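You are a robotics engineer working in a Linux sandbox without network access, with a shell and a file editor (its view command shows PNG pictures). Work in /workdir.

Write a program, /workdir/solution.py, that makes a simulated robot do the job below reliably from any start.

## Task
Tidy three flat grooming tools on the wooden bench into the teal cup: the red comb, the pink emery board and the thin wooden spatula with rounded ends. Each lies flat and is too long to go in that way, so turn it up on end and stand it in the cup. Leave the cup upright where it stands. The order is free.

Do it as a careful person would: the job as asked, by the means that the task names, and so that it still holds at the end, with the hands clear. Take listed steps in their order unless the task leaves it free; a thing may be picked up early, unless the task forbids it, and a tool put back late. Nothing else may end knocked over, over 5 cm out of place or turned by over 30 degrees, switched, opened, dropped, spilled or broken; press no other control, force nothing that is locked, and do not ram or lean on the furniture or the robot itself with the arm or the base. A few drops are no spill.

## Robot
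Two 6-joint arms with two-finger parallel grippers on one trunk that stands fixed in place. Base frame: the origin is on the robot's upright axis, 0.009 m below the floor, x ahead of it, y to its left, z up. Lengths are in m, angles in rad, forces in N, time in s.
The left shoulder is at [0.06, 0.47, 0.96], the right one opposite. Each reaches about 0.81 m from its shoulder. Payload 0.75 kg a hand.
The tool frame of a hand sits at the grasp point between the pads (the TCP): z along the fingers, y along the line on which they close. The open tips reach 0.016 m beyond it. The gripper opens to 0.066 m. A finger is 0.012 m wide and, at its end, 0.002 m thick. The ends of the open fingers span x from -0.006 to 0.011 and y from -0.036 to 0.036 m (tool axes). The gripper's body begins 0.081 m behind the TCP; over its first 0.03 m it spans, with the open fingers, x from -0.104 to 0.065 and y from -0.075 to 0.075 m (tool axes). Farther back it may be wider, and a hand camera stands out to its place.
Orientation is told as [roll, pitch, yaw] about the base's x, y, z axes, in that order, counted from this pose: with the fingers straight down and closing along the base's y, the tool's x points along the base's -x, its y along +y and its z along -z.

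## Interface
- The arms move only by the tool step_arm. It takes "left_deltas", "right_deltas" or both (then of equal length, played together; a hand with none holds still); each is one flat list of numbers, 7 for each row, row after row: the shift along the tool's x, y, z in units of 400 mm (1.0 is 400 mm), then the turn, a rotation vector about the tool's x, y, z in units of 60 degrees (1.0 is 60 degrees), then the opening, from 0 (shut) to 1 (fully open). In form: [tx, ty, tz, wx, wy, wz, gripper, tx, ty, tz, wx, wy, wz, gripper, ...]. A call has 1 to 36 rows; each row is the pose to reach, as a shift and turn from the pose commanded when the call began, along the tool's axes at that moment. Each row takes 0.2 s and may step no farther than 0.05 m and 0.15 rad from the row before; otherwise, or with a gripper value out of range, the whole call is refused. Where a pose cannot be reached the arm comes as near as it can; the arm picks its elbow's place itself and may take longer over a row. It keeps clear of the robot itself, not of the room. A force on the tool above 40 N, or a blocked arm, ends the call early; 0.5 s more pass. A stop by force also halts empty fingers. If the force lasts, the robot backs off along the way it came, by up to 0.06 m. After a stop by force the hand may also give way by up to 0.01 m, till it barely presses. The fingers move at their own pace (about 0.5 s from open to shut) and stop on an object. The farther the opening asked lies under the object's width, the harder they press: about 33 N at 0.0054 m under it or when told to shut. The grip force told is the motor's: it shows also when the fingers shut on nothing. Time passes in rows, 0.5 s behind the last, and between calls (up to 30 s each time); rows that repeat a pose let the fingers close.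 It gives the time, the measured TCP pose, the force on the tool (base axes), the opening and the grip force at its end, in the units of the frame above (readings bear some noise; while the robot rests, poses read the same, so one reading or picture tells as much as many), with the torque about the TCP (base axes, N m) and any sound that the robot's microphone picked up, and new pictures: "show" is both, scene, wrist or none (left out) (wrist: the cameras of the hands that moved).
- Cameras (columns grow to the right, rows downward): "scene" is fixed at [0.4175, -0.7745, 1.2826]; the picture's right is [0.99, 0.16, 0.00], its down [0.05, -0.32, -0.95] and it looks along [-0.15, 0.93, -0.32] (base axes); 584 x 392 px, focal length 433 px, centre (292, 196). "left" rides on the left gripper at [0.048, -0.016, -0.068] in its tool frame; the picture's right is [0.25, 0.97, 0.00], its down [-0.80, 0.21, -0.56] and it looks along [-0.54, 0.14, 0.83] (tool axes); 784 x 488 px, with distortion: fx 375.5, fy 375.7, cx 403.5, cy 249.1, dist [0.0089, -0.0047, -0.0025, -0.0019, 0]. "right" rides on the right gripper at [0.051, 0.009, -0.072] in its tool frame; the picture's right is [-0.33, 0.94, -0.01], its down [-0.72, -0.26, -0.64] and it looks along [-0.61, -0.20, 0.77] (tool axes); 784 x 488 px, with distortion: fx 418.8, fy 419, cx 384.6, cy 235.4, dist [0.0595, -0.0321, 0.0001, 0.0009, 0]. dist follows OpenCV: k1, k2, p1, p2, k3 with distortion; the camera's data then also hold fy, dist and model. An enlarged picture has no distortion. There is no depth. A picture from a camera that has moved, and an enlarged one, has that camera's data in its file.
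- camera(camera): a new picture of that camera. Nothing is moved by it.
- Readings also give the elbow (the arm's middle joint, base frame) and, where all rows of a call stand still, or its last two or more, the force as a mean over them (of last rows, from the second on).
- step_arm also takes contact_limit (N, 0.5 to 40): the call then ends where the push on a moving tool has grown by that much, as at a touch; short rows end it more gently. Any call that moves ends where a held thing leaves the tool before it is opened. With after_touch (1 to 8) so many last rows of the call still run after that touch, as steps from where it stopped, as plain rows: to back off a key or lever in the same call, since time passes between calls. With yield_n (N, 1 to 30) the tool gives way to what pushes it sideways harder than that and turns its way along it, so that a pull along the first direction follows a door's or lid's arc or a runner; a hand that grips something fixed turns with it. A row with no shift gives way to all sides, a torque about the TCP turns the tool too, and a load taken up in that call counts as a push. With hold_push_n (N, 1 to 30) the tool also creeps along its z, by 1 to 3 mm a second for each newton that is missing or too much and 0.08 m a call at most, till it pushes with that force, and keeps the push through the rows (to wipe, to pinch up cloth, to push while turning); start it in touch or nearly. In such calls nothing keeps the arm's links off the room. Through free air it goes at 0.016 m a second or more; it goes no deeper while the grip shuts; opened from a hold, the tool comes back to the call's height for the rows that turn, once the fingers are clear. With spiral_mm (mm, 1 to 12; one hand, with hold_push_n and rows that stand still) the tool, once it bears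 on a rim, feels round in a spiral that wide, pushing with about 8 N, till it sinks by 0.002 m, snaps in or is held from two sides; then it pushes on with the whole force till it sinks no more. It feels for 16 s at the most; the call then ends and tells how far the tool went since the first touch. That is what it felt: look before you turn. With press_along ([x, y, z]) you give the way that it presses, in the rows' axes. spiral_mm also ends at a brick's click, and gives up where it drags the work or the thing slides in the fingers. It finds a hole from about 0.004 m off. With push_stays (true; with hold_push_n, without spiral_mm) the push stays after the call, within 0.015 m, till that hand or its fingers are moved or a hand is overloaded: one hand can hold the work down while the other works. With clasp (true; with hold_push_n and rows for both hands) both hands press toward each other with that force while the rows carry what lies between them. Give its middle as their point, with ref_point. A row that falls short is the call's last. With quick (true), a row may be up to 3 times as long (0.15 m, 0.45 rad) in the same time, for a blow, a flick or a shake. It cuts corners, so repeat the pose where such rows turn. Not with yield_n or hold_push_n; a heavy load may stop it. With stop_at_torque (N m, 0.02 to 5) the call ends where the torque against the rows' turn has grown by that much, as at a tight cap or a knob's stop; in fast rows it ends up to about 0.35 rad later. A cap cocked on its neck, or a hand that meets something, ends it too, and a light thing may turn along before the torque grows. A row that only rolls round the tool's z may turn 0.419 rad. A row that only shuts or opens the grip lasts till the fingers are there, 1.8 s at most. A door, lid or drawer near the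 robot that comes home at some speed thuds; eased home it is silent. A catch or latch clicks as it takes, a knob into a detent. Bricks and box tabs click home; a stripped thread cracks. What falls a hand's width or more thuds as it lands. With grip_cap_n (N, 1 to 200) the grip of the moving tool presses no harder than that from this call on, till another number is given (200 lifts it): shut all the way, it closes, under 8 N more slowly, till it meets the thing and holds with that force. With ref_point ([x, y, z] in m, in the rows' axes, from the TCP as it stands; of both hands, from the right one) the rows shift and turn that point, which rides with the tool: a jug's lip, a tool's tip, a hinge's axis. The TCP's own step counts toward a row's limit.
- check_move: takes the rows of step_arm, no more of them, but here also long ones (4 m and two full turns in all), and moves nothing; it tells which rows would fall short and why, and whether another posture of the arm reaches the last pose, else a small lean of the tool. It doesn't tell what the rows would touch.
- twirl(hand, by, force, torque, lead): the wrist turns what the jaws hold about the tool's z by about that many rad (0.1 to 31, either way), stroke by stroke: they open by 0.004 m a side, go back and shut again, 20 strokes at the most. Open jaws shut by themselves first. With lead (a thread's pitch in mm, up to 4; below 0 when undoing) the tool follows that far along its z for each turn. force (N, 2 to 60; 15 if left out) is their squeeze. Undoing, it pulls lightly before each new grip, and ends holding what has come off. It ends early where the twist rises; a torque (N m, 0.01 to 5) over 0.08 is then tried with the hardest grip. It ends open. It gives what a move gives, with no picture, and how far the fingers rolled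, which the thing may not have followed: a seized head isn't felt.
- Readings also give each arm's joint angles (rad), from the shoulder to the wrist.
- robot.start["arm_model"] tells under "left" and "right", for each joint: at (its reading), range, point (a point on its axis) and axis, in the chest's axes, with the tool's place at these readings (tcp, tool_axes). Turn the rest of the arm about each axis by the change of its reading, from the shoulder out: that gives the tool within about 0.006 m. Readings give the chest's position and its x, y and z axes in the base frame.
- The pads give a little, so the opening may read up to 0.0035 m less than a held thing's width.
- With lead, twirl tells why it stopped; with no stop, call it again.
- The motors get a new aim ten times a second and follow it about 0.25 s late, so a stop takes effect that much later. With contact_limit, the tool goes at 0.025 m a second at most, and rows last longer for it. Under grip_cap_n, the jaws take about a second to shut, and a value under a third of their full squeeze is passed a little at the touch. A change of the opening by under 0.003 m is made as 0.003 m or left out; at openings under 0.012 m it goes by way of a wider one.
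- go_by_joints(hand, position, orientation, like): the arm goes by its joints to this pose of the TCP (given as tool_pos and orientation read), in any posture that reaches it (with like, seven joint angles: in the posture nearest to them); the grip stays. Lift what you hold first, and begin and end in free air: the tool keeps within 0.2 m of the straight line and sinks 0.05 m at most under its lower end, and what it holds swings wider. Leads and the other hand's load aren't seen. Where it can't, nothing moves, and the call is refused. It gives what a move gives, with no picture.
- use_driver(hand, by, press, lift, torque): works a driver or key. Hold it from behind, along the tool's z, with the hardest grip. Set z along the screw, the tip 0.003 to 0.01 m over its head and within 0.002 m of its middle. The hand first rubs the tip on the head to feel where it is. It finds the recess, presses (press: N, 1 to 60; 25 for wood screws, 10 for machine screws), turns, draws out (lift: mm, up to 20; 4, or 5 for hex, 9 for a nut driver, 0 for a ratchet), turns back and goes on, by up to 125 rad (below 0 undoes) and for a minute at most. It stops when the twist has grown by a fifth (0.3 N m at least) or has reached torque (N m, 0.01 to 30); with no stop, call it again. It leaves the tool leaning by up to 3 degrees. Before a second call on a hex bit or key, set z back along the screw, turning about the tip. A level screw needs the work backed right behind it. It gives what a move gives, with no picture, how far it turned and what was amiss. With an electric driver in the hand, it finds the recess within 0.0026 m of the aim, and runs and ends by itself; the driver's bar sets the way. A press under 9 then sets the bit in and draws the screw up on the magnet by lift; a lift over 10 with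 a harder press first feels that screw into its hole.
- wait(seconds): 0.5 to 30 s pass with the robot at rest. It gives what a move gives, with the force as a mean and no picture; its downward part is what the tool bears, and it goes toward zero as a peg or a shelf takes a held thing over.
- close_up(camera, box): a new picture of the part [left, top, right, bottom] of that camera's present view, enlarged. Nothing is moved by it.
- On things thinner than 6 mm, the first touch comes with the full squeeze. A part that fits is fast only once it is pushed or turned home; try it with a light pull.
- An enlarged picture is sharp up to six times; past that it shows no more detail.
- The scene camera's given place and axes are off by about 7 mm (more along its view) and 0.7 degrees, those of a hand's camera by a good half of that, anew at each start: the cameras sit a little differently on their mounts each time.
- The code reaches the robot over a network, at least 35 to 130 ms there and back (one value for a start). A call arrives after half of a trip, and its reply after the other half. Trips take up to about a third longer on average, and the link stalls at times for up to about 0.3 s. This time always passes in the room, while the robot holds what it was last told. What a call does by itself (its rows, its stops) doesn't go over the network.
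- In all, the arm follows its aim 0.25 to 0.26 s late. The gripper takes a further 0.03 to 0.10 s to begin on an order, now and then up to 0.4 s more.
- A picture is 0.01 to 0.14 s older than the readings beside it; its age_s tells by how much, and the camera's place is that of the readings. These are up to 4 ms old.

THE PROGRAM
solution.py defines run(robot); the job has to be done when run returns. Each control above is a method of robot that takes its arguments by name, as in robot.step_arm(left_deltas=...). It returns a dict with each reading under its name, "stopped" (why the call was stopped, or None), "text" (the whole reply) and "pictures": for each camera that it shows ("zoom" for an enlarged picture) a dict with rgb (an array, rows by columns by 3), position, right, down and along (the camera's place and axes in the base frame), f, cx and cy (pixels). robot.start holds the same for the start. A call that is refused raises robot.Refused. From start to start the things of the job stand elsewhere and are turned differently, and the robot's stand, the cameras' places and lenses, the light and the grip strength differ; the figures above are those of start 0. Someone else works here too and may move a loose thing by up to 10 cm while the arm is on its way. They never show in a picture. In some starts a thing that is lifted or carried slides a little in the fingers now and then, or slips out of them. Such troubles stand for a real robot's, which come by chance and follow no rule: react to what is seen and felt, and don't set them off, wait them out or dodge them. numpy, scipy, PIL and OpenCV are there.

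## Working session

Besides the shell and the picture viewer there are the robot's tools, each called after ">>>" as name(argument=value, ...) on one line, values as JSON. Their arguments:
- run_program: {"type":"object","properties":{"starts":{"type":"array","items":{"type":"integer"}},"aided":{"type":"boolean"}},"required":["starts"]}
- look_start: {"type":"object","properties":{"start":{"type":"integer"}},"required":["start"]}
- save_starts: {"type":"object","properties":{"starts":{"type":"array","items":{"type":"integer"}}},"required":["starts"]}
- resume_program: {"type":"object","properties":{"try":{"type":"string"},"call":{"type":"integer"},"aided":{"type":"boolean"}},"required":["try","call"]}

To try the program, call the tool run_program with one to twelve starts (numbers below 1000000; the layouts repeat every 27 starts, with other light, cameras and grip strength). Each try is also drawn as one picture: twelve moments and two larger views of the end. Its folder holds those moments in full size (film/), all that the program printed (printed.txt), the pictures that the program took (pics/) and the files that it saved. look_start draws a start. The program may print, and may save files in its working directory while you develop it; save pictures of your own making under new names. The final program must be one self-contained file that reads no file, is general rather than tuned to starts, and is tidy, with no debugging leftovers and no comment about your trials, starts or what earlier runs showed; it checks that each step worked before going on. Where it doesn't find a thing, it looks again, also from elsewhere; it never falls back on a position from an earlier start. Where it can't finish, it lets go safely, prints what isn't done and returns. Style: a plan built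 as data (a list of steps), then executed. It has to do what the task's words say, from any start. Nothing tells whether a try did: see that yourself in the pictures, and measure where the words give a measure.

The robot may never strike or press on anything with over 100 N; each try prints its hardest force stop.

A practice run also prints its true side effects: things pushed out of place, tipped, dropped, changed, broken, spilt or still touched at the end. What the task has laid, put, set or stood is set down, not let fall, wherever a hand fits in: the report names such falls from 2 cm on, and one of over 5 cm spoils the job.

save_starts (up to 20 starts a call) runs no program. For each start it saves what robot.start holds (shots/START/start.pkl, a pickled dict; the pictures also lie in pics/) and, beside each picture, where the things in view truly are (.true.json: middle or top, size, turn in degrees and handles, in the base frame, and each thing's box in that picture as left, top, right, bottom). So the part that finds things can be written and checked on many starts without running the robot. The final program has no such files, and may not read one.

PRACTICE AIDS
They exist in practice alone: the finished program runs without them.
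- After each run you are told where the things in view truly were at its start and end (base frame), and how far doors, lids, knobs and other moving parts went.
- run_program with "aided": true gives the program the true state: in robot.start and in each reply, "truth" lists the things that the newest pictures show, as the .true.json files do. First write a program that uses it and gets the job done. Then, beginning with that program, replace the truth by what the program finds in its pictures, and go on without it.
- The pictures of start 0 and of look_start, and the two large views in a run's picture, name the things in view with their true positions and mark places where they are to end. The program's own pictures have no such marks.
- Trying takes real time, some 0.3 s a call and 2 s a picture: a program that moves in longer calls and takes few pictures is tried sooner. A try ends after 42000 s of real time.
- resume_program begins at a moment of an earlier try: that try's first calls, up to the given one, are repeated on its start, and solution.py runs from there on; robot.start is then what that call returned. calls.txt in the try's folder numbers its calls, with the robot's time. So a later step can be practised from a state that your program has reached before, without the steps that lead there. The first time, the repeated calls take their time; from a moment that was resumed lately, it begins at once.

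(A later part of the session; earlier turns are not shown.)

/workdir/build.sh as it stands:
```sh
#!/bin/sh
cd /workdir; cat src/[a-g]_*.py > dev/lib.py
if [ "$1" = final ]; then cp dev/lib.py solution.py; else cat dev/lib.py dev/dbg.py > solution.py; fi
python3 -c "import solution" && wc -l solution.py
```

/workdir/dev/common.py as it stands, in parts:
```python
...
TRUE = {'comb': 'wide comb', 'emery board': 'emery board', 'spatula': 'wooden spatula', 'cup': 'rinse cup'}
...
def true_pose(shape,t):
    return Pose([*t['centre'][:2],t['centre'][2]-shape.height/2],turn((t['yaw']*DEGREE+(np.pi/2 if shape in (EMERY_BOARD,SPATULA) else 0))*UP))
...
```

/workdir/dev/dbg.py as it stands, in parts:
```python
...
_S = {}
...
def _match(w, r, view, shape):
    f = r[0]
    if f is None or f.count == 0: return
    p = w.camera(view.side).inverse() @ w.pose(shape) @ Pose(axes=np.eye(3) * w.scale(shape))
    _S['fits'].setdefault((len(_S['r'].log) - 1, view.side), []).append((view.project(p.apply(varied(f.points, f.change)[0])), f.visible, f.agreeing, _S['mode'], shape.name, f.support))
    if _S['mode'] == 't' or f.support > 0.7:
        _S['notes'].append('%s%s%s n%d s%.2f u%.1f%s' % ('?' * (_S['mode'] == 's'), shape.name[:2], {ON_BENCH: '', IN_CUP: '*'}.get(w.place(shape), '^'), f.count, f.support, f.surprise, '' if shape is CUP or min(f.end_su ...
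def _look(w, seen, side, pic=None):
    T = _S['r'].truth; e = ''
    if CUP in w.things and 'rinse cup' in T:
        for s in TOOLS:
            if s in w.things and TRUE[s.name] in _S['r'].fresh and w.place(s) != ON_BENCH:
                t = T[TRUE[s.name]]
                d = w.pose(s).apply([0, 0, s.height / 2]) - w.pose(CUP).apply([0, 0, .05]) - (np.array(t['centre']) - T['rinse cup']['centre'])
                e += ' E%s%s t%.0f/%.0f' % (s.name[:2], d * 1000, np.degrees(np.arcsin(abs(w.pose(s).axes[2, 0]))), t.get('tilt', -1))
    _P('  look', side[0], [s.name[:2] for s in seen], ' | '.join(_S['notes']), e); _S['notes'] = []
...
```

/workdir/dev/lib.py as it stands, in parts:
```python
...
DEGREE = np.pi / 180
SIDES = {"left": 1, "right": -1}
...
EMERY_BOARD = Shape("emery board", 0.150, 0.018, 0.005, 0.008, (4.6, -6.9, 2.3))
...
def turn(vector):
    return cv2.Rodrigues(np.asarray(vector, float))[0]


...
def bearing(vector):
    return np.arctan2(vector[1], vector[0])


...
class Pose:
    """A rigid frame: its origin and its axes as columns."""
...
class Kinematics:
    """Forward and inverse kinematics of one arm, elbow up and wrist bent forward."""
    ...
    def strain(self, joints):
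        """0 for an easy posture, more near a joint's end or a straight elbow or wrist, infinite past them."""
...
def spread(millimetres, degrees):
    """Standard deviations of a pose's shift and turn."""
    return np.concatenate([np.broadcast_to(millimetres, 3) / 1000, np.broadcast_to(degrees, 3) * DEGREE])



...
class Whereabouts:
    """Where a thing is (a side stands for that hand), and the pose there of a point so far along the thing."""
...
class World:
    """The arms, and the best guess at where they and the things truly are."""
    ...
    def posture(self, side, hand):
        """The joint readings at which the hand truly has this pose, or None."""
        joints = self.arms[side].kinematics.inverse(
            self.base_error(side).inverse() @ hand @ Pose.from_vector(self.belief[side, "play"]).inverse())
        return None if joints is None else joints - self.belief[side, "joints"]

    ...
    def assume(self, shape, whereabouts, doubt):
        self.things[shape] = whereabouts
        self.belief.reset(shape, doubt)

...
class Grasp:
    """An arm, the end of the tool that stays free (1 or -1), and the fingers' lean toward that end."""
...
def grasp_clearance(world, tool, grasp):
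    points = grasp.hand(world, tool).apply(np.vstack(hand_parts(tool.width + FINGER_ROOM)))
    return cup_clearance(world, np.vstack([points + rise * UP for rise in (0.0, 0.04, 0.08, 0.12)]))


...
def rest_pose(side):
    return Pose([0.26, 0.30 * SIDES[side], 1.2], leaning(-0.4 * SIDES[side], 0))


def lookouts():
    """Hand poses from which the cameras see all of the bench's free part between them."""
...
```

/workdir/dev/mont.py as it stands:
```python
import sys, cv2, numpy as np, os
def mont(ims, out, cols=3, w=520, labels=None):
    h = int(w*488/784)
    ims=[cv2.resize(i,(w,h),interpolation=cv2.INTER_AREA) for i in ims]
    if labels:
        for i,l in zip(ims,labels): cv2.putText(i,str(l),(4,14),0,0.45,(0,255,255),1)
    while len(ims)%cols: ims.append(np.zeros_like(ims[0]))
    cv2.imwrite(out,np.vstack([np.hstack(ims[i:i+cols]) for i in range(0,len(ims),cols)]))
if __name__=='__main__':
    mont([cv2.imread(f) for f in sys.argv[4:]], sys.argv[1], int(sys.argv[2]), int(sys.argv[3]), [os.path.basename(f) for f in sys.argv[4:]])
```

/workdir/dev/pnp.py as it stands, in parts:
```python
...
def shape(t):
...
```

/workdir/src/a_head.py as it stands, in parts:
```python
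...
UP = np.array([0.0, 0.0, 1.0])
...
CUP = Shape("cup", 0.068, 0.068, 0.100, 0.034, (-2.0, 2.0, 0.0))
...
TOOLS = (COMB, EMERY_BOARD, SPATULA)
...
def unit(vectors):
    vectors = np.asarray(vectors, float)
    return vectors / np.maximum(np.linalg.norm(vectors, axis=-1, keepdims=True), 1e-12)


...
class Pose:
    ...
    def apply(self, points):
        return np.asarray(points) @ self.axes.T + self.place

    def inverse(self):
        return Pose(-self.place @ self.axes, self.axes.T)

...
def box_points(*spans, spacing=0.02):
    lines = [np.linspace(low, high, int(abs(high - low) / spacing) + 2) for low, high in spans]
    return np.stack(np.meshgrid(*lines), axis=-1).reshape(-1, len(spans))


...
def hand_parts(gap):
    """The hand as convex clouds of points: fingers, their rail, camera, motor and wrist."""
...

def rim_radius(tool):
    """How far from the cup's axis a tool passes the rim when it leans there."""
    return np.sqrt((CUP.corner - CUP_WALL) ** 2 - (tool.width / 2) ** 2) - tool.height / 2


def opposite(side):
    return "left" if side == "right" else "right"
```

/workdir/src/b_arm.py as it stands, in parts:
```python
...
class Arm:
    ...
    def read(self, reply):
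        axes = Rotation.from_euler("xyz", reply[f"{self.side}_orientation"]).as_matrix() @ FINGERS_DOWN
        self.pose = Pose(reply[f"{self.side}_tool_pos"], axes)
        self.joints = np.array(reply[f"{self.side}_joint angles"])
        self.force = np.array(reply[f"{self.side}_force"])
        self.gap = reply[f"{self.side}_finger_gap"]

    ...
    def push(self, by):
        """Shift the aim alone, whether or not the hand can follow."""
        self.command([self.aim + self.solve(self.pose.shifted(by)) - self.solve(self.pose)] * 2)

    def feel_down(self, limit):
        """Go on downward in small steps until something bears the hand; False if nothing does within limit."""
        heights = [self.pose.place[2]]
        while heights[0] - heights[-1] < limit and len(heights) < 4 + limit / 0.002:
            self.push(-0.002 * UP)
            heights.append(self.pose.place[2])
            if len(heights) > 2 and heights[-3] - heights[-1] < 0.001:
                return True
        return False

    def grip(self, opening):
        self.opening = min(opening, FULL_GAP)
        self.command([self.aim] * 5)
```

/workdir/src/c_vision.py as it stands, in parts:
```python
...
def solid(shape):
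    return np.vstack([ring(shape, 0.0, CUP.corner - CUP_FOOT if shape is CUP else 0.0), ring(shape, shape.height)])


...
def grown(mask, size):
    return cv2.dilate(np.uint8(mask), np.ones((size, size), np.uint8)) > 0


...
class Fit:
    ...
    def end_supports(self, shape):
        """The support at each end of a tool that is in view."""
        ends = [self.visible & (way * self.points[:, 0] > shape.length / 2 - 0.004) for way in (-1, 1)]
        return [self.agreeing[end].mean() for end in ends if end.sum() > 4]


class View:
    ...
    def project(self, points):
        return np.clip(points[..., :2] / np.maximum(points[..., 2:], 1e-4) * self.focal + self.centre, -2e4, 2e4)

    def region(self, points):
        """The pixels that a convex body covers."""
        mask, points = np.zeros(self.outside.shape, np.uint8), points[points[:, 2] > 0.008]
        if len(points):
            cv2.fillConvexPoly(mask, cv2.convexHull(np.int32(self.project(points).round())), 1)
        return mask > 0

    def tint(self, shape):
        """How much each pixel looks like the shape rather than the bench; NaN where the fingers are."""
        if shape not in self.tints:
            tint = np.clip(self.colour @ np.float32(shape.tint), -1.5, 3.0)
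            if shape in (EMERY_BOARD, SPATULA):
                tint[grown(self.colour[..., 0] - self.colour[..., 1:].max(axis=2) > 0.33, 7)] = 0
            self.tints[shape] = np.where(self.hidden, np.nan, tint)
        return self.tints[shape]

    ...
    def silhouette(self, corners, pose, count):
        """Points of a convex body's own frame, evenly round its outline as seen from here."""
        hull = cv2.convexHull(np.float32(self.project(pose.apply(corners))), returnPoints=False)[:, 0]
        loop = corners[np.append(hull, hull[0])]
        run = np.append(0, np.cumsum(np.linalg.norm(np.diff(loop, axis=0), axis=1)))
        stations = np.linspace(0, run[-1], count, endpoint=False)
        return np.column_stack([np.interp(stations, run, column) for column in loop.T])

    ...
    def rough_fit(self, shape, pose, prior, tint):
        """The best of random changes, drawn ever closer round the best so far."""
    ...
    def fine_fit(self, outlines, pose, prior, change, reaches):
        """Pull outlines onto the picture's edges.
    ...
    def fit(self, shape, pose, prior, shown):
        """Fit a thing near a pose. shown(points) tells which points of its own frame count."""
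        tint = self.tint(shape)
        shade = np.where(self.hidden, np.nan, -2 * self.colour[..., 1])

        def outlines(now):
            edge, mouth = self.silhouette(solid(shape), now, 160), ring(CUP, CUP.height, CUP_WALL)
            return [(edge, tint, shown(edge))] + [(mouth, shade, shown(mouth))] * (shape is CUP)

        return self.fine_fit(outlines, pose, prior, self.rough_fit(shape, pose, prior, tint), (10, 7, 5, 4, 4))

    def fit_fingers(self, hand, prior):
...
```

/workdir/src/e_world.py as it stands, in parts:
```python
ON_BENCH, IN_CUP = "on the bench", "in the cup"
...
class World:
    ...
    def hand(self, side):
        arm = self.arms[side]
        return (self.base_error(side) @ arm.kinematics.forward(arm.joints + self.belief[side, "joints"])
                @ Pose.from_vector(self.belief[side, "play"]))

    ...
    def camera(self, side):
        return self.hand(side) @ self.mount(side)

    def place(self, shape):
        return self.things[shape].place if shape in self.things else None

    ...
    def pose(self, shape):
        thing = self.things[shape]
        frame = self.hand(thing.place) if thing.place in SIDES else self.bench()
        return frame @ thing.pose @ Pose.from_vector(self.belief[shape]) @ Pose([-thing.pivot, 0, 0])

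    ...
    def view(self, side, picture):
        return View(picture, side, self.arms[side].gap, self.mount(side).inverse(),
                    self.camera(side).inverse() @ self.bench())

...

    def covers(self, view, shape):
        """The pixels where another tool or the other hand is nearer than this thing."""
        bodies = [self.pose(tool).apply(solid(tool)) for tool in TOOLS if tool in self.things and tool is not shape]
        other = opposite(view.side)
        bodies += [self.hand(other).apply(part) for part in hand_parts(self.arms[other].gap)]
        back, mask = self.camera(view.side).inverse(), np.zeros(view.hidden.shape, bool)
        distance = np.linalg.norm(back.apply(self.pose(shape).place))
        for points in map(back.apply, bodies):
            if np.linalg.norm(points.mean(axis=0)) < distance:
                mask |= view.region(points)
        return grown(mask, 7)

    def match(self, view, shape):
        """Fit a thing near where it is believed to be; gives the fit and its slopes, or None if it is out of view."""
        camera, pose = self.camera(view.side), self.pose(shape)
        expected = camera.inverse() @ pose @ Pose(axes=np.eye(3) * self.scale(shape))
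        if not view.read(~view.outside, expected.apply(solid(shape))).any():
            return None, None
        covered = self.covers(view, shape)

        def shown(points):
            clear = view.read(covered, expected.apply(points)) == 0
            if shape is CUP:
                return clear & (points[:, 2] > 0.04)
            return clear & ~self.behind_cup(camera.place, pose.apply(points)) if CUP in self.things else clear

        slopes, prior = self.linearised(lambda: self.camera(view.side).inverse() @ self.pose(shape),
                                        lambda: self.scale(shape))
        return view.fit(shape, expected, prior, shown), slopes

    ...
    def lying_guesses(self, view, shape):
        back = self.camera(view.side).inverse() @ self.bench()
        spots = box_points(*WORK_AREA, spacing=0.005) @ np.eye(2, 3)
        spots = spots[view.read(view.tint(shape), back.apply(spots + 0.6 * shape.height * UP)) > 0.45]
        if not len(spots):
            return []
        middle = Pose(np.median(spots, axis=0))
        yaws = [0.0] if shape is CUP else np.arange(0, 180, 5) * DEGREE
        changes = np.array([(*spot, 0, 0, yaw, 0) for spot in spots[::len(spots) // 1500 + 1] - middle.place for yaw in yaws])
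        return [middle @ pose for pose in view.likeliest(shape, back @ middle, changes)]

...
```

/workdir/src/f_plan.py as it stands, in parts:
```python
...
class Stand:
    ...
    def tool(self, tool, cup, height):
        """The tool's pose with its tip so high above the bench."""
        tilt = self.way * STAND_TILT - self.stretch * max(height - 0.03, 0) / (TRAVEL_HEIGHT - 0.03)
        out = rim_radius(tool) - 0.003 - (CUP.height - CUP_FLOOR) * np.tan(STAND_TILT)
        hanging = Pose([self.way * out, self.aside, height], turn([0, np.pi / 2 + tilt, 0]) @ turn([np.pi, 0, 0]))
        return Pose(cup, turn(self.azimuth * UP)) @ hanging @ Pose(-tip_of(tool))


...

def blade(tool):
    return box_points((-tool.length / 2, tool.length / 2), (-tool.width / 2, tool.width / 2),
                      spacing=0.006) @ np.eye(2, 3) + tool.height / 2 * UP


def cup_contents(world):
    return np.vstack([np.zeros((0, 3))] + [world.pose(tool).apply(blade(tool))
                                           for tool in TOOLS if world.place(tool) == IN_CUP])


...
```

View /workdir/pics/a.png

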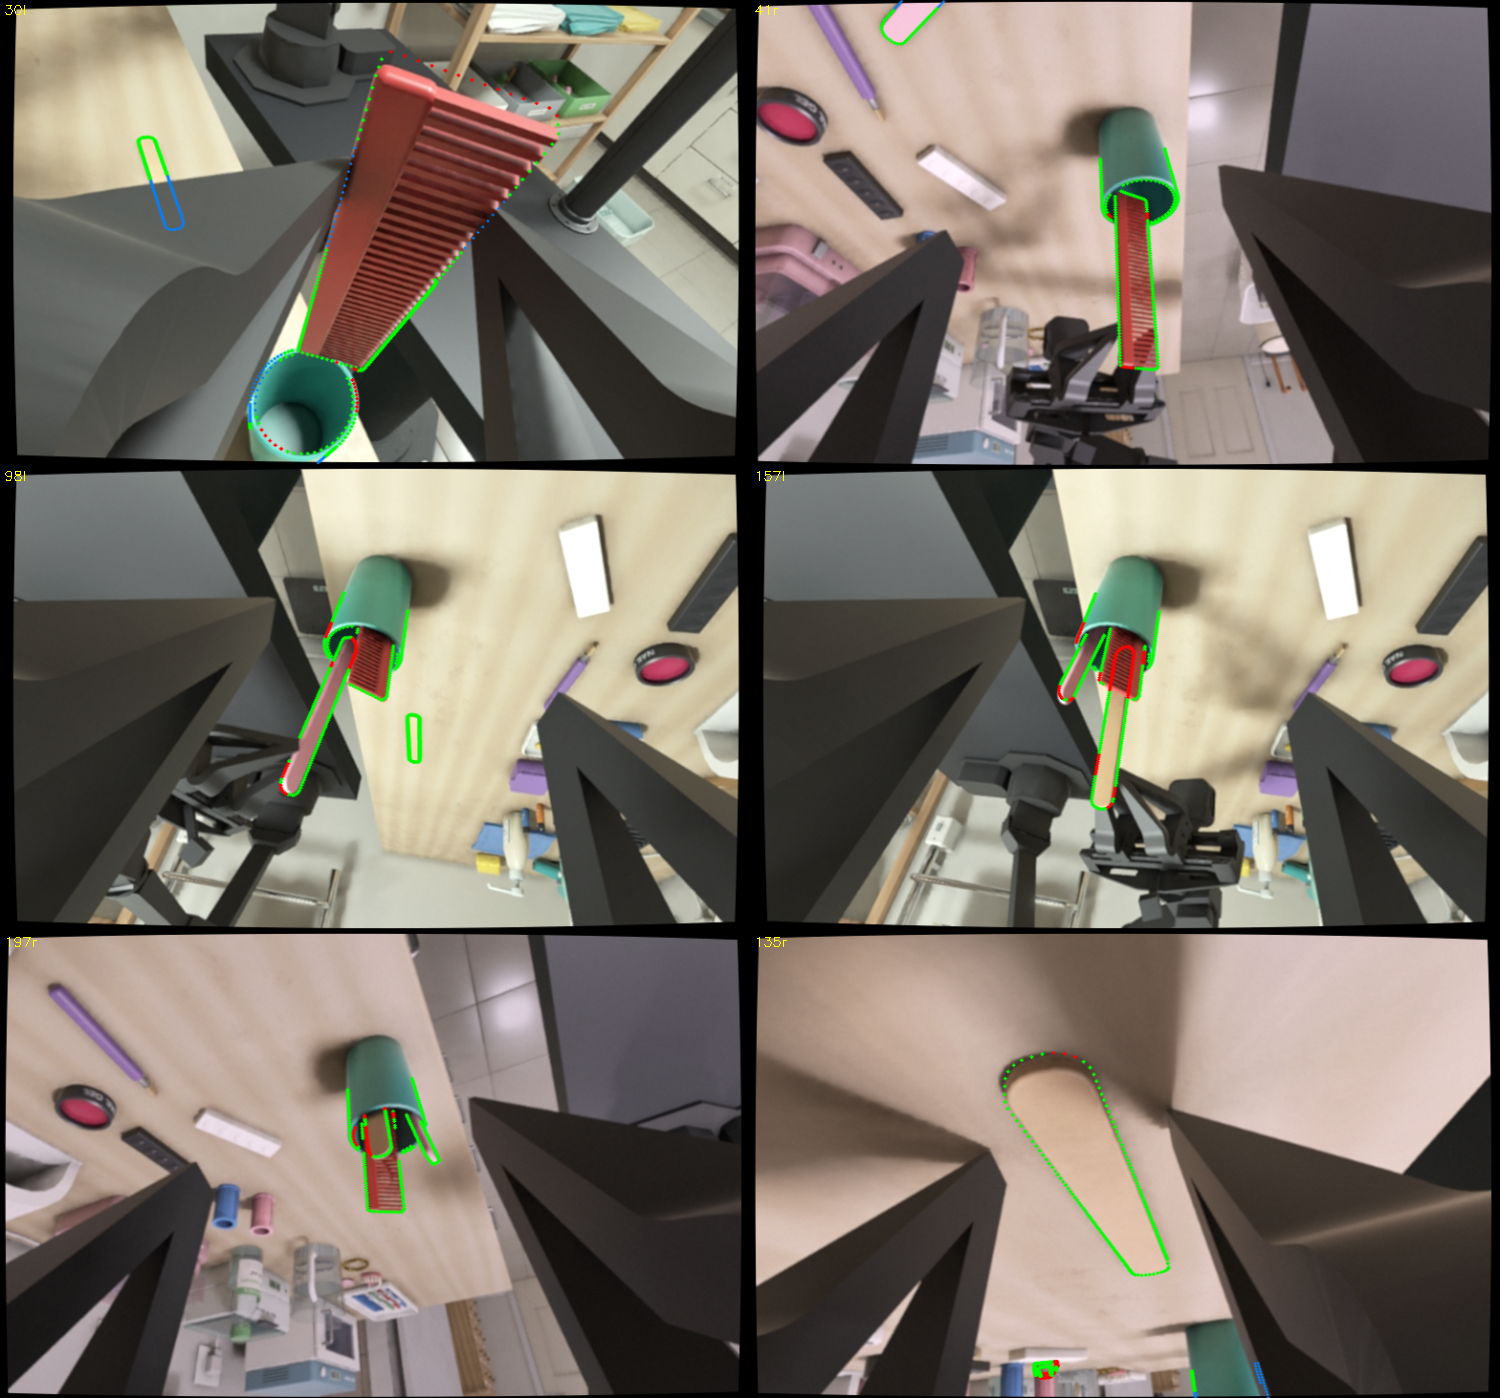

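```bash
cd /workdir && python3 - <<'E'
p='src/c_vision.py'; s=open(p).read()
s=s.replace('''        run = np.append(0, np.cumsum(np.linalg.norm(np.diff(loop, axis=0), axis=1)))
        stations = np.linspace(0, run[-1], count, endpoint=False)
''','''        loop = np.linspace(loop[:-1], loop[1:], 8, axis=1).reshape(-1, 3)
        run = np.append(0, np.cumsum(np.linalg.norm(np.diff(unit(pose.apply(loop)), axis=0), axis=1)))
        stations = np.linspace(0, run[-1], count, endpoint=False)
''')
s=s.replace("> 0.33, 7)] = 0\n","> 0.33, 5)] = np.nan\n")
s=s.replace('''        return self.fine_fit(outlines, pose, prior, self.rough_fit(shape, pose, prior, tint), (10, 7, 5, 4, 4))
''','''        close = np.linalg.norm(pose.apply(solid(shape)), axis=1).min() < 0.13
        reaches = (26, 18, 12, 8, 6, 5) if close else (10, 7, 5, 4, 4)
        return self.fine_fit(outlines, pose, prior, self.rough_fit(shape, pose, prior, tint), reaches)
''')
open(p,'w').write(s)

p='src/e_world.py'; s=open(p).read()
a=s.index('    def covers(self'); b=s.index('    def match(self')
s=s[:a]+'''    def depths(self, view, shape):
        """For each pixel, how far away the other tools and the other hand are; infinite where none of them is."""
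        other, back = opposite(view.side), self.camera(view.side).inverse()
        bodies = [self.pose(tool).apply(blade(tool)) for tool in TOOLS if tool in self.things and tool is not shape]
        bodies += [self.hand(other).apply(part) for part in hand_parts(self.arms[other].gap)]
        depths = np.full(view.hidden.shape, np.inf)
        for points in map(back.apply, bodies):
            if view.read(~view.outside, points).any():
                rows, columns = np.nonzero(grown(view.region(points), 9))
                closest = cKDTree(view.project(points)).query(np.column_stack([columns, rows]))[1]
                depths[rows, columns] = np.minimum(depths[rows, columns], points[closest, 2])
        return depths

'''+s[b:]
s=s.replace('''        covered = self.covers(view, shape)
''','''        depths = self.depths(view, shape)
''').replace('''            clear = view.read(covered, expected.apply(points)) == 0
''','''            clear = view.read(depths, expected.apply(points)) > expected.apply(points)[:, 2] + 0.004
''')
s=s.replace('''        spots = spots[view.read(view.tint(shape), back.apply(spots + 0.6 * shape.height * UP)) > 0.45]
''','''        spots = spots[unit(back.inverse().place - spots)[:, 2] > 0.55]
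        spots = spots[view.read(view.tint(shape), back.apply(spots + 0.6 * shape.height * UP)) > 0.45]
''')
open(p,'w').write(s)

p='src/f_plan.py'; s=open(p).read()
a=s.index('def blade('); b=s.index('def cup_contents')
s=s[:a]+s[b:]
open(p,'w').write(s)
p='src/a_head.py'; s=open(p).read()
s=s.replace('''def rim_radius(''','''def blade(tool):
    """Points all over a tool's middle plane."""
    return box_points(*((-size / 2, size / 2) for size in (tool.length, tool.width)),
                      spacing=0.006) @ np.eye(2, 3) + tool.height / 2 * UP


def rim_radius(''')
open(p,'w').write(s)

p='src/b_arm.py'; s=open(p).read()
a=s.index('    def feel_down('); b=s.index('    def grip(')
s=s[:a]+'''    def feel_down(self, limit):
        """Go on downward in small steps until something bears the hand; False if nothing does within limit."""
        heights, forces = [self.pose.place[2]], [self.force[2]]
        while heights[0] - heights[-1] < limit and len(heights) < 4 + limit / 0.002:
            self.push(-0.002 * UP)
            heights.append(self.pose.place[2])
            forces.append(self.force[2])
            if len(heights) > 2 and (heights[-3] - heights[-1] < 0.001 or
                                     heights[-2] - heights[-1] < 0.0006 and forces[-1] - forces[-3] > 4):
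                return True
        return False

'''+s[b:]
open(p,'w').write(s)
p='dev/dbg.py'; s=open(p).read()
s=s.replace("and w.place(s) != ON_BENCH:","and w.place(s) != ON_BENCH and s is _S.get('tool'):")
s=s.replace("if _S['mode'] == 't' or f.support > 0.7:","if (_S['mode'] == 't' and f.count >= 25 and (shape is _S.get('tool') or f.support < 0.8 or f.surprise > 3)) or (_S['mode'] == 's' and f.support > 0.7 and f.count > 44 and f.surprise < 5 and (shape is CUP or sum(e > .4 for e in f.end_supports(shape)) > (w.place(shape) == ON_BENCH))):")
open(p,'w').write(s)
E
./build.sh
```

```text
1379 solution.py
```

>>> run_program(starts=[0,3,4,7], aided=true)

```text
start 0: the program ran to its end; ended at 229 s after 119 calls; force stops 0; side effects: none; picture: runs/007_start0/film.png
truly, at the start (base frame, m): wide comb middle [0.514, 0.154, 0.871], turned 154.0 degrees; rinse cup middle [0.384, 0.017, 0.919], turned 29.0 degrees; emery board middle [0.485, -0.176, 0.871], turned 175.0 degrees; wooden spatula middle [0.354, -0.221, 0.871], turned -88.0 degrees; vitamin tablet middle [0.595, -0.192, 0.876], turned -102.0 degrees; vitamin tablet middle [0.591, -0.228, 0.876], turned -98.0 degrees; pill dish middle [0.6, -0.21, 0.875], turned -97.0 degrees
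truly, at the end (base frame, m): wide comb middle [0.514, 0.154, 0.871], turned 154.0 degrees; rinse cup middle [0.384, 0.017, 0.919], turned 29.0 degrees; emery board middle [0.485, -0.176, 0.871], turned 175.0 degrees; wooden spatula middle [0.354, -0.221, 0.871], turned -88.0 degrees
truly, parts that move: hand wash pump slides from 0 (shut) to 13 (open) mm: -0 at the start, -0 to -0 on the way, -0 at the end; retainer case lid turns from 0 (shut) to 115 (open) degrees: -0 at the start, -0 to -0 on the way, -0 at the end
locate comb: the cup is not to be seen
locate comb: the cup is not to be seen
locate comb: the cup is not to be seen
locate comb: the cup is not to be seen
locate comb: the cup is not to be seen
locate comb: the cup is not to be seen
locate emery board: the cup is not to be seen
locate emery board: the cup is not to be seen
locate emery board: the cup is not to be seen
locate emery board: the cup is not to be seen
locate emery board: the cup is not to be seen
locate emery board: the cup is not to be seen
locate spatula: the cup is not to be seen
locate spatula: the cup is not to be seen
locate spatula: the cup is not to be seen
locate spatula: the right arm has no way there
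locate spatula: the right arm has no way there
locate spatula: the right arm has no way there
clear_hands : the right arm has no way there
clear_hands : the right arm has no way there
clear_hands : the right arm has no way there
clear_hands : the right arm has no way there
clear_hands : the right arm has no way there
clear_hands : the right arm has no way there
Not in the cup: comb, emery board, spatula.

start 3: the program ran to its end; ended at 165 s after 116 calls; force stops 0; side effects: none; picture: runs/007_start3/film.png
truly, at the start (base frame, m): wide comb middle [0.45, 0.172, 0.872], turned -110.0 degrees; rinse cup middle [0.33, 0.015, 0.92], turned -151.0 degrees; emery board middle [0.402, -0.071, 0.872], turned 77.0 degrees; wooden spatula middle [0.368, -0.156, 0.871], turned 104.0 degrees; vitamin tablet middle [0.528, -0.143, 0.877], turned -99.0 degrees; vitamin tablet middle [0.526, -0.181, 0.877], turned -95.0 degrees; nail swatch stick middle [0.558, 0.117, 0.876], turned -94.0 degrees; pill dish middle [0.534, -0.162, 0.876], turned -94.0 degrees; retainer case lid middle [0.526, -0.271, 0.897], turned to -0.0 degrees (shut 0.0, open 115.0); vitamin tablet middle [0.553, -0.144, 0.877], turned -88.0 degrees; gel brush middle [0.544, -0.024, 0.875], turned -94.0 degrees; vitamin tablet middle [0.551, -0.183, 0.877], turned -88.0 degrees; retainer case middle [0.527, -0.271, 0.882], turned -94.0 degrees; hair roller middle [0.583, 0.271, 0.899], turned -94.0 degrees; hair roller middle [0.61, 0.224, 0.899], turned -94.0 degrees; nail swatch stick middle [0.618, 0.113, 0.876], turned -94.0 degrees
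truly, at the end (base frame, m): wide comb middle [0.34, 0.036, 0.953], turned -115.0 degrees; rinse cup middle [0.331, 0.016, 0.92], turned -152.0 degrees; emery board middle [0.402, -0.071, 0.872], turned 77.0 degrees; wooden spatula middle [0.33, -0.008, 0.947], turned 3.0 degrees; hand wash pump middle [0.521, -0.491, 1.018], slid to -0.0 (shut 0.0, open 0.013); retainer case lid middle [0.526, -0.271, 0.897], turned to -0.0 degrees (shut 0.0, open 115.0); retainer case middle [0.527, -0.271, 0.882], turned -94.0 degrees; vitamin tablet middle [0.526, -0.181, 0.877], turned -95.0 degrees; hand wash bottle middle [0.532, -0.492, 0.933], turned -94.0 degrees; vitamin tablet middle [0.528, -0.143, 0.877], turned -99.0 degrees; hair roller middle [0.583, 0.271, 0.899], turned -94.0 degrees; pill dish middle [0.534, -0.162, 0.876], turned -94.0 degrees; vitamin tablet middle [0.551, -0.183, 0.877], turned -88.0 degrees
truly, parts that move: retainer case lid turns from 0 (shut) to 115 (open) degrees: -0 at the start, -0 to -0 on the way, -0 at the end; morning tuesday lid turns from 0 (shut) to 120 (open) degrees: -0 at the start, -0 to -0 on the way, -0 at the end; morning monday lid turns from 0 (shut) to 120 (open) degrees: -0 at the start, -0 to -0 on the way, -0 at the end; morning wednesday lid turns from 0 (shut) to 120 (open) degrees: -0 at the start, -0 to -0 on the way, -0 at the end; morning thursday lid turns from 0 (shut) to 120 (open) degrees: -0 at the start, -0 to -0 on the way, -0 at the end; hand wash pump slides from 0 (shut) to 13 (open) mm: -0 at the start, -0 to -0 on the way, -0 at the end; roller heater switch turns from 0 (shut) to 20 (open) degrees: 0 at the start, 0 to 0 on the way, 0 at the end; roller heater lid turns from 0 (shut) to 95 (open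) degrees: -0 at the start, -0 to -0 on the way, -0 at the end
approach emery board: neither hand can take it from where it lies
approach emery board: neither hand can take it from where it lies
approach emery board: neither hand can take it from where it lies
approach emery board: neither hand can take it from where it lies
approach emery board: neither hand can take it from where it lies
approach emery board: neither hand can take it from where it lies
Not in the cup: emery board.

start 4: the program ran to its end; ended at 101 s after 69 calls; force stops 0; side effects: none; picture: runs/007_start4/film.png
truly, at the start (base frame, m): wide comb middle [0.449, 0.214, 0.866], turned -5.0 degrees; rinse cup middle [0.572, -0.002, 0.914], turned 178.0 degrees; emery board middle [0.453, -0.024, 0.866], turned -9.0 degrees; wooden spatula middle [0.488, -0.235, 0.866], turned 54.0 degrees
truly, at the end (base frame, m): wide comb middle [0.57, 0.019, 0.947], turned -79.0 degrees; rinse cup middle [0.573, -0.002, 0.914], turned 178.0 degrees; emery board middle [0.453, -0.024, 0.866], turned -9.0 degrees; wooden spatula middle [0.488, -0.235, 0.866], turned 54.0 degrees
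truly, parts that move: roller heater switch turns from 0 (shut) to 20 (open) degrees: 0 at the start, 0 to 0 on the way, 0 at the end; toiletries cupboard door turns from 0 (shut) to 95 (open) degrees: 0 at the start, 0 to 0 on the way, 0 at the end; morning monday lid turns from 0 (shut) to 120 (open) degrees: -0 at the start, -0 to -0 on the way, -0 at the end; nail lamp start button slides from 0 (shut) to 3 (open) mm: -0 at the start, -0 to -0 on the way, -0 at the end; morning tuesday lid turns from 0 (shut) to 120 (open) degrees: -0 at the start, -0 to -0 on the way, -0 at the end; retainer case lid turns from 0 (shut) to 115 (open) degrees: -0 at the start, -0 to -0 on the way, -0 at the end; morning wednesday lid turns from 0 (shut) to 120 (open) degrees: -0 at the start, -0 to -0 on the way, -0 at the end; morning thursday lid turns from 0 (shut) to 120 (open) degrees: -0 at the start, -0 to -0 on the way, -0 at the end
locate emery board: the emery board is not to be seen
locate emery board: the emery board is not to be seen
locate emery board: the emery board is not to be seen
locate emery board: the emery board is not to be seen
locate emery board: the emery board is not to be seen
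locate emery board: the emery board is not to be seen
approach spatula: the right arm has no way there
approach spatula: the right arm has no way there
approach spatula: the right arm has no way there
approach spatula: the right arm has no way there
approach spatula: the right arm has no way there
approach spatula: the right arm has no way there
clear_hands : the right arm has no way there
clear_hands : the right arm has no way there
clear_hands : the right arm has no way there
clear_hands : the right arm has no way there
clear_hands : the right arm has no way there
clear_hands : the right arm has no way there
Not in the cup: emery board, spatula.

start 7: the program ran to its end; ended at 42 s after 33 calls; force stops 0; side effects: none; picture: runs/007_start7/film.png
truly, at the start (base frame, m): wide comb middle [0.411, 0.028, 0.866], turned -86.0 degrees; rinse cup middle [0.494, -0.024, 0.914], turned -171.0 degrees; emery board middle [0.356, -0.276, 0.866], turned -96.0 degrees; wooden spatula middle [0.326, -0.196, 0.866], turned -94.0 degrees; vitamin tablet middle [0.477, -0.18, 0.871], turned -74.0 degrees; vitamin tablet middle [0.491, -0.213, 0.871], turned -70.0 degrees; pill dish middle [0.491, -0.193, 0.87], turned -69.0 degrees; vitamin tablet middle [0.499, -0.171, 0.871], turned -63.0 degrees; vitamin tablet middle [0.513, -0.205, 0.871], turned -63.0 degrees; retainer case lid middle [0.537, -0.329, 0.891], turned to -0.0 degrees (shut 0.0, open 115.0); retainer case middle [0.538, -0.329, 0.876], turned -97.0 degrees; gel brush middle [0.575, -0.1, 0.87], turned -89.0 degrees; morning wednesday lid middle [0.625, -0.246, 0.889], turned to -0.0 degrees (shut 0.0, open 120.0); morning tuesday lid middle [0.628, -0.215, 0.889], turned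 to -0.0 degrees (shut 0.0, open 120.0); morning thursday lid middle [0.621, -0.278, 0.889], turned to -0.0 degrees (shut 0.0, open 120.0); morning monday lid middle [0.632, -0.183, 0.889], turned to -0.0 degrees (shut 0.0, open 120.0)
truly, at the end (base frame, m): wide comb middle [0.411, 0.028, 0.866], turned -86.0 degrees; rinse cup middle [0.494, -0.024, 0.914], turned -171.0 degrees; emery board middle [0.356, -0.276, 0.866], turned -96.0 degrees; wooden spatula middle [0.326, -0.196, 0.866], turned -94.0 degrees; hand wash pump middle [0.521, -0.548, 1.012], slid to -0.0 (shut 0.0, open 0.013); vitamin tablet middle [0.491, -0.213, 0.871], turned -70.0 degrees; vitamin tablet middle [0.477, -0.18, 0.871], turned -74.0 degrees; retainer case lid middle [0.537, -0.329, 0.891], turned to -0.0 degrees (shut 0.0, open 115.0); pill dish middle [0.491, -0.193, 0.87], turned -69.0 degrees; vitamin tablet middle [0.513, -0.205, 0.871], turned -63.0 degrees; vitamin tablet middle [0.499, -0.171, 0.871], turned -63.0 degrees; retainer case middle [0.538, -0.329, 0.876], turned -97.0 degrees
truly, parts that move: retainer case lid turns from 0 (shut) to 115 (open) degrees: -0 at the start, -0 to -0 on the way, -0 at the end; morning wednesday lid turns from 0 (shut) to 120 (open) degrees: -0 at the start, -0 to -0 on the way, -0 at the end; morning tuesday lid turns from 0 (shut) to 120 (open) degrees: -0 at the start, -0 to -0 on the way, -0 at the end; morning thursday lid turns from 0 (shut) to 120 (open) degrees: -0 at the start, -0 to -0 on the way, -0 at the end; morning monday lid turns from 0 (shut) to 120 (open) degrees: -0 at the start, -0 to -0 on the way, -0 at the end; hand wash pump slides from 0 (shut) to 13 (open) mm: -0 at the start, -0 to -0 on the way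, -0 at the end
locate comb: the cup is not to be seen
locate comb: the cup is not to be seen
locate comb: the cup is not to be seen
locate comb: the cup is not to be seen
locate comb: the cup is not to be seen
locate comb: the cup is not to be seen
locate emery board: the cup is not to be seen
locate emery board: the cup is not to be seen
locate emery board: the cup is not to be seen
locate emery board: the cup is not to be seen
locate emery board: the cup is not to be seen
locate emery board: the cup is not to be seen
locate spatula: the cup is not to be seen
locate spatula: the cup is not to be seen
locate spatula: the cup is not to be seen
locate spatula: the cup is not to be seen
locate spatula: the cup is not to be seen
locate spatula: the cup is not to be seen
Not in the cup: comb, emery board, spatula.
```

```bash
cd /workdir && head -30 runs/007_start0/dbg.txt; head -20 runs/007_start7/dbg.txt; grep -n -A12 "LOCATE emery" runs/007_start4/dbg.txt | head -30; cd dev; cat > t2.py <<'E'
from common import *
np.set_printoptions(precision=2)
st=pickle.load(open('../shots/0/start.pkl','rb'))
for side,h in lookouts()+[(s,rest_pose(s)) for s in SIDES]:
    K=Kinematics(st['arm_model'][side],st['chest position']); q=K.inverse(h); print(side,h.place,q,K.strain(q))
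log=pickle.load(open('../runs/007_start4/log.pkl','rb')); print([l[2]['right_joint angles'] for l in log if 'time_s' in l[2]][-1])
E
python3 t2.py
```

```text
0   look l ['co'] ?cu n84 s0.98 u0.7 | ?cu n83 s0.93 u1.8 | ?co n160 s1.00 u1.3 
0   look r ['em', 'sp'] ?cu n45 s0.98 u0.4 | ?em n160 s1.00 u0.5 | ?sp n160 s0.98 u0.8 
0 CLEAR_HANDS None t 0
5   look l ['co']  
6   look r ['em', 'sp']  
6 LOCATE comb t 8.2
8   look l ['co'] co n160 s1.00 u1.1 
11   look r ['em', 'sp']  
11 LOCATE comb t 18.6
14   look l ['co'] co n160 s1.00 u1.0 
17   look r ['em', 'sp']  
17 LOCATE comb t 31.4
20   look l ['co'] co n160 s1.00 u1.0 
23   look r ['em', 'sp']  
23 LOCATE comb t 44.4
26   look l ['co'] co n160 s1.00 u1.0 
29   look r ['em', 'sp']  
29 LOCATE comb t 57.2
32   look l ['co'] co n160 s1.00 u1.0 
35   look r ['em', 'sp']  
35 LOCATE comb t 70.0
38   look l ['co'] co n160 s1.00 u0.9 
41   look r ['em', 'sp']  
41 LOCATE emery board t 82.8
44   look l ['co']  
47   look r ['em', 'sp'] em n160 s1.00 u0.2 
50   look l []  
50 LOCATE emery board t 100.6
52   look l ['co']  
55   look r ['em', 'sp'] em n160 s1.00 u0.1 
0   look l []  
0   look r ['em'] ?em n160 s1.00 u0.5 
0 CLEAR_HANDS None t 0
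5   look l []  
6   look r ['em', 'sp'] ?sp n160 s1.00 u0.9 
6 LOCATE comb t 7.3
8   look l [] ?co n65 s1.00 u1.9 
11   look r ['em', 'sp']  
11 LOCATE comb t 18.6
14   look l [] ?co n65 s1.00 u2.0 
14 LOCATE comb t 25.0
15   look l [] ?co n64 s1.00 u2.0 
15 LOCATE comb t 25.0
16   look l [] ?co n64 s1.00 u2.0 
16 LOCATE comb t 25.0
17   look l [] ?co n64 s1.00 u1.9 
17 LOCATE comb t 25.0
18   look l [] ?co n64 s1.00 u2.0 
18 LOCATE emery board t 25.0
19   look l [] ?co n64 s1.00 u2.0 
43:61 LOCATE emery board t 89.9
44-64   look r ['sp']  
45:64 LOCATE emery board t 97.8
46-65   look r ['sp']  
47:65 LOCATE emery board t 97.8
48-66   look r ['sp']  
49:66 LOCATE emery board t 97.8
50-67   look r ['sp']  
51:67 LOCATE emery board t 97.8
52-68   look r ['sp']  
53:68 LOCATE emery board t 97.8
54-69   look r ['sp']  
55-69 LOCATE spatula t 97.8
56-69 APPROACH spatula t 97.8
57-69 LOCATE spatula t 97.8
58-69 APPROACH spatula t 97.8
59-69 LOCATE spatula t 97.8
60-69 APPROACH spatula t 97.8
61-69 LOCATE spatula t 97.8
62-69 APPROACH spatula t 97.8
63-69 LOCATE spatula t 97.8
64-69 APPROACH spatula t 97.8
65-69 LOCATE spatula t 97.8
left [0.36 0.08 1.18] None inf
right [ 0.36 -0.08  1.18] None inf
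left [0.36 0.24 1.18] [0.58 0.37 0.   0.67 0.2  2.32 0.7 ] inf
right [ 0.36 -0.24  1.18] [0.58 0.37 0.   0.67 0.2  2.32 0.7 ] inf
left [0.46 0.14 1.18] None inf
right [ 0.46 -0.14  1.18] None inf
left [0.27 0.14 1.18] [0.92 0.29 0.   0.77 0.19 2.15 1.22] 0.8593266496503754
right [ 0.27 -0.14  1.18] [0.92 0.29 0.   0.77 0.19 2.15 1.22] 0.8586666739467513
left [0.46 0.32 1.18] None inf
right [ 0.46 -0.32  1.18] None inf
left [0.3  0.36 1.18] [ 0.36 -0.09  0.    1.29  0.11  2.18  0.41] inf
right [ 0.3  -0.36  1.18] [ 0.36 -0.09  0.    1.29  0.11  2.18  0.41] inf
left [0.48 0.16 1.18] None inf
right [ 0.48 -0.16  1.18] None inf
left [0.44 0.16 1.18] None inf
right [ 0.44 -0.16  1.18] None inf
left [0.26 0.3  1.2 ] [ 0.7  -0.22  0.    1.32  0.    2.03  0.3 ] 0.20989967491439587
right [ 0.26 -0.3   1.2 ] [ 0.7  -0.22  0.    1.32  0.    2.03  0.3 ] 0.20950635179042468
[0.923, 0.234, 0.0, 0.831, 0.208, 2.171, 1.161]
```

```bash
cd /workdir/dev; cat > fake.py <<'E'
from common import *
import glob, lib
class R: pass
def truths(s):
    T={}
    for f in glob.glob(f'/workdir/shots/{s}/pics/*.true.json'):
        d=json.load(open(f))
        for t in (d['things'] if isinstance(d,dict) else d): T[t['name']]=t
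    return T
_w=None
def fake(s=None,places=None):
    global _w
    if _w is None:
        r=R(); r.start=pickle.load(open('/workdir/shots/0/start.pkl','rb')); _w=World(r); _w.free=lambda p:np.ones(len(p),bool)
    w=_w; w.things={}
    if places is None:
        T=truths(s); places={}
        for sh in (CUP,)+TOOLS:
            p=true_pose(sh,T[TRUE[sh.name]]); places[sh]=(p.place[0],p.place[1],0 if sh is CUP else bearing(p.axes[:,0]))
    for sh,(x,y,a) in places.items(): w.assume(sh,Whereabouts(ON_BENCH,Pose([x,y,0],turn(a*UP))),spread(1,1))
    return w,places
E
cat > t3.py <<'E'
from fake import *
np.set_printoptions(precision=2)
w,_=fake(3); tool=EMERY_BOARD
for side in SIDES:
  for way in (1,-1):
    for lean in (12,22,33,40):
        g=Grasp(side,way,lean*DEGREE)
        print(side,way,lean,[w.posture(side,g.hand(w,tool,h)) for h in (0,0.1,0.185)],'%.3f'%grasp_clearance(w,tool,g))
E
python3 t3.py
```

```text
left 1 12 [None, None, None] 0.034
left 1 22 [None, None, None] 0.053
left 1 33 [None, None, None] 0.078
left 1 40 [None, None, None] 0.095
left -1 12 [array([ 1.11,  0.97,  0.  ,  0.63, -0.16,  1.41,  0.9 ]), None, None] -0.023
left -1 22 [array([ 1.17,  0.84,  0.  ,  0.91, -0.33,  1.18,  1.03]), array([ 1.17,  0.83,  0.  ,  0.59, -0.31,  1.49,  0.93]), None] -0.021
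left -1 33 [array([ 1.22,  0.76,  0.  ,  1.11, -0.57,  1.01,  1.24]), array([ 1.22,  0.69,  0.  ,  0.91, -0.5 ,  1.25,  1.08]), array([ 1.22,  0.79,  0.  ,  0.44, -0.47,  1.57,  0.91])] -0.015
left -1 40 [array([ 1.26,  0.74,  0.  ,  1.21, -0.75,  0.94,  1.41]), array([ 1.26,  0.64,  0.  ,  1.04, -0.65,  1.14,  1.21]), array([ 1.26,  0.66,  0.  ,  0.73, -0.59,  1.38,  1.03])] -0.016
right 1 12 [array([ 0.72,  0.91,  0.  ,  0.75,  0.17,  1.61, -2.19]), None, None] 0.034
right 1 22 [array([ 0.67,  1.1 ,  0.  ,  0.4 ,  0.31,  1.87, -2.18]), None, None] 0.053
right 1 33 [None, None, None] 0.078
right 1 40 [None, None, None] 0.095
right -1 12 [array([ 1.02,  0.57,  0.  ,  1.37, -0.22,  1.14,  1.33]), array([ 1.02,  0.48,  0.  ,  1.17, -0.2 ,  1.42,  1.27]), array([ 1.02,  0.51,  0.  ,  0.85, -0.2 ,  1.72,  1.21])] -0.023
right -1 22 [array([ 1.09,  0.55,  0.  ,  1.44, -0.42,  1.09,  1.51]), array([ 1.09,  0.45,  0.  ,  1.26, -0.38,  1.35,  1.39]), array([ 1.09,  0.45,  0.  ,  0.98, -0.37,  1.61,  1.28])] -0.021
right -1 33 [array([ 1.17,  0.55,  0.  ,  1.51, -0.65,  1.08,  1.71]), array([ 1.17,  0.43,  0.  ,  1.35, -0.59,  1.3 ,  1.54]), array([ 1.17,  0.41,  0.  ,  1.1 , -0.57,  1.53,  1.39])] -0.015
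right -1 40 [array([ 1.22,  0.56,  0.  ,  1.54, -0.8 ,  1.1 ,  1.84]), array([ 1.22,  0.43,  0.  ,  1.4 , -0.72,  1.29,  1.64]), array([ 1.22,  0.39,  0.  ,  1.18, -0.69,  1.49,  1.47])] -0.016
```

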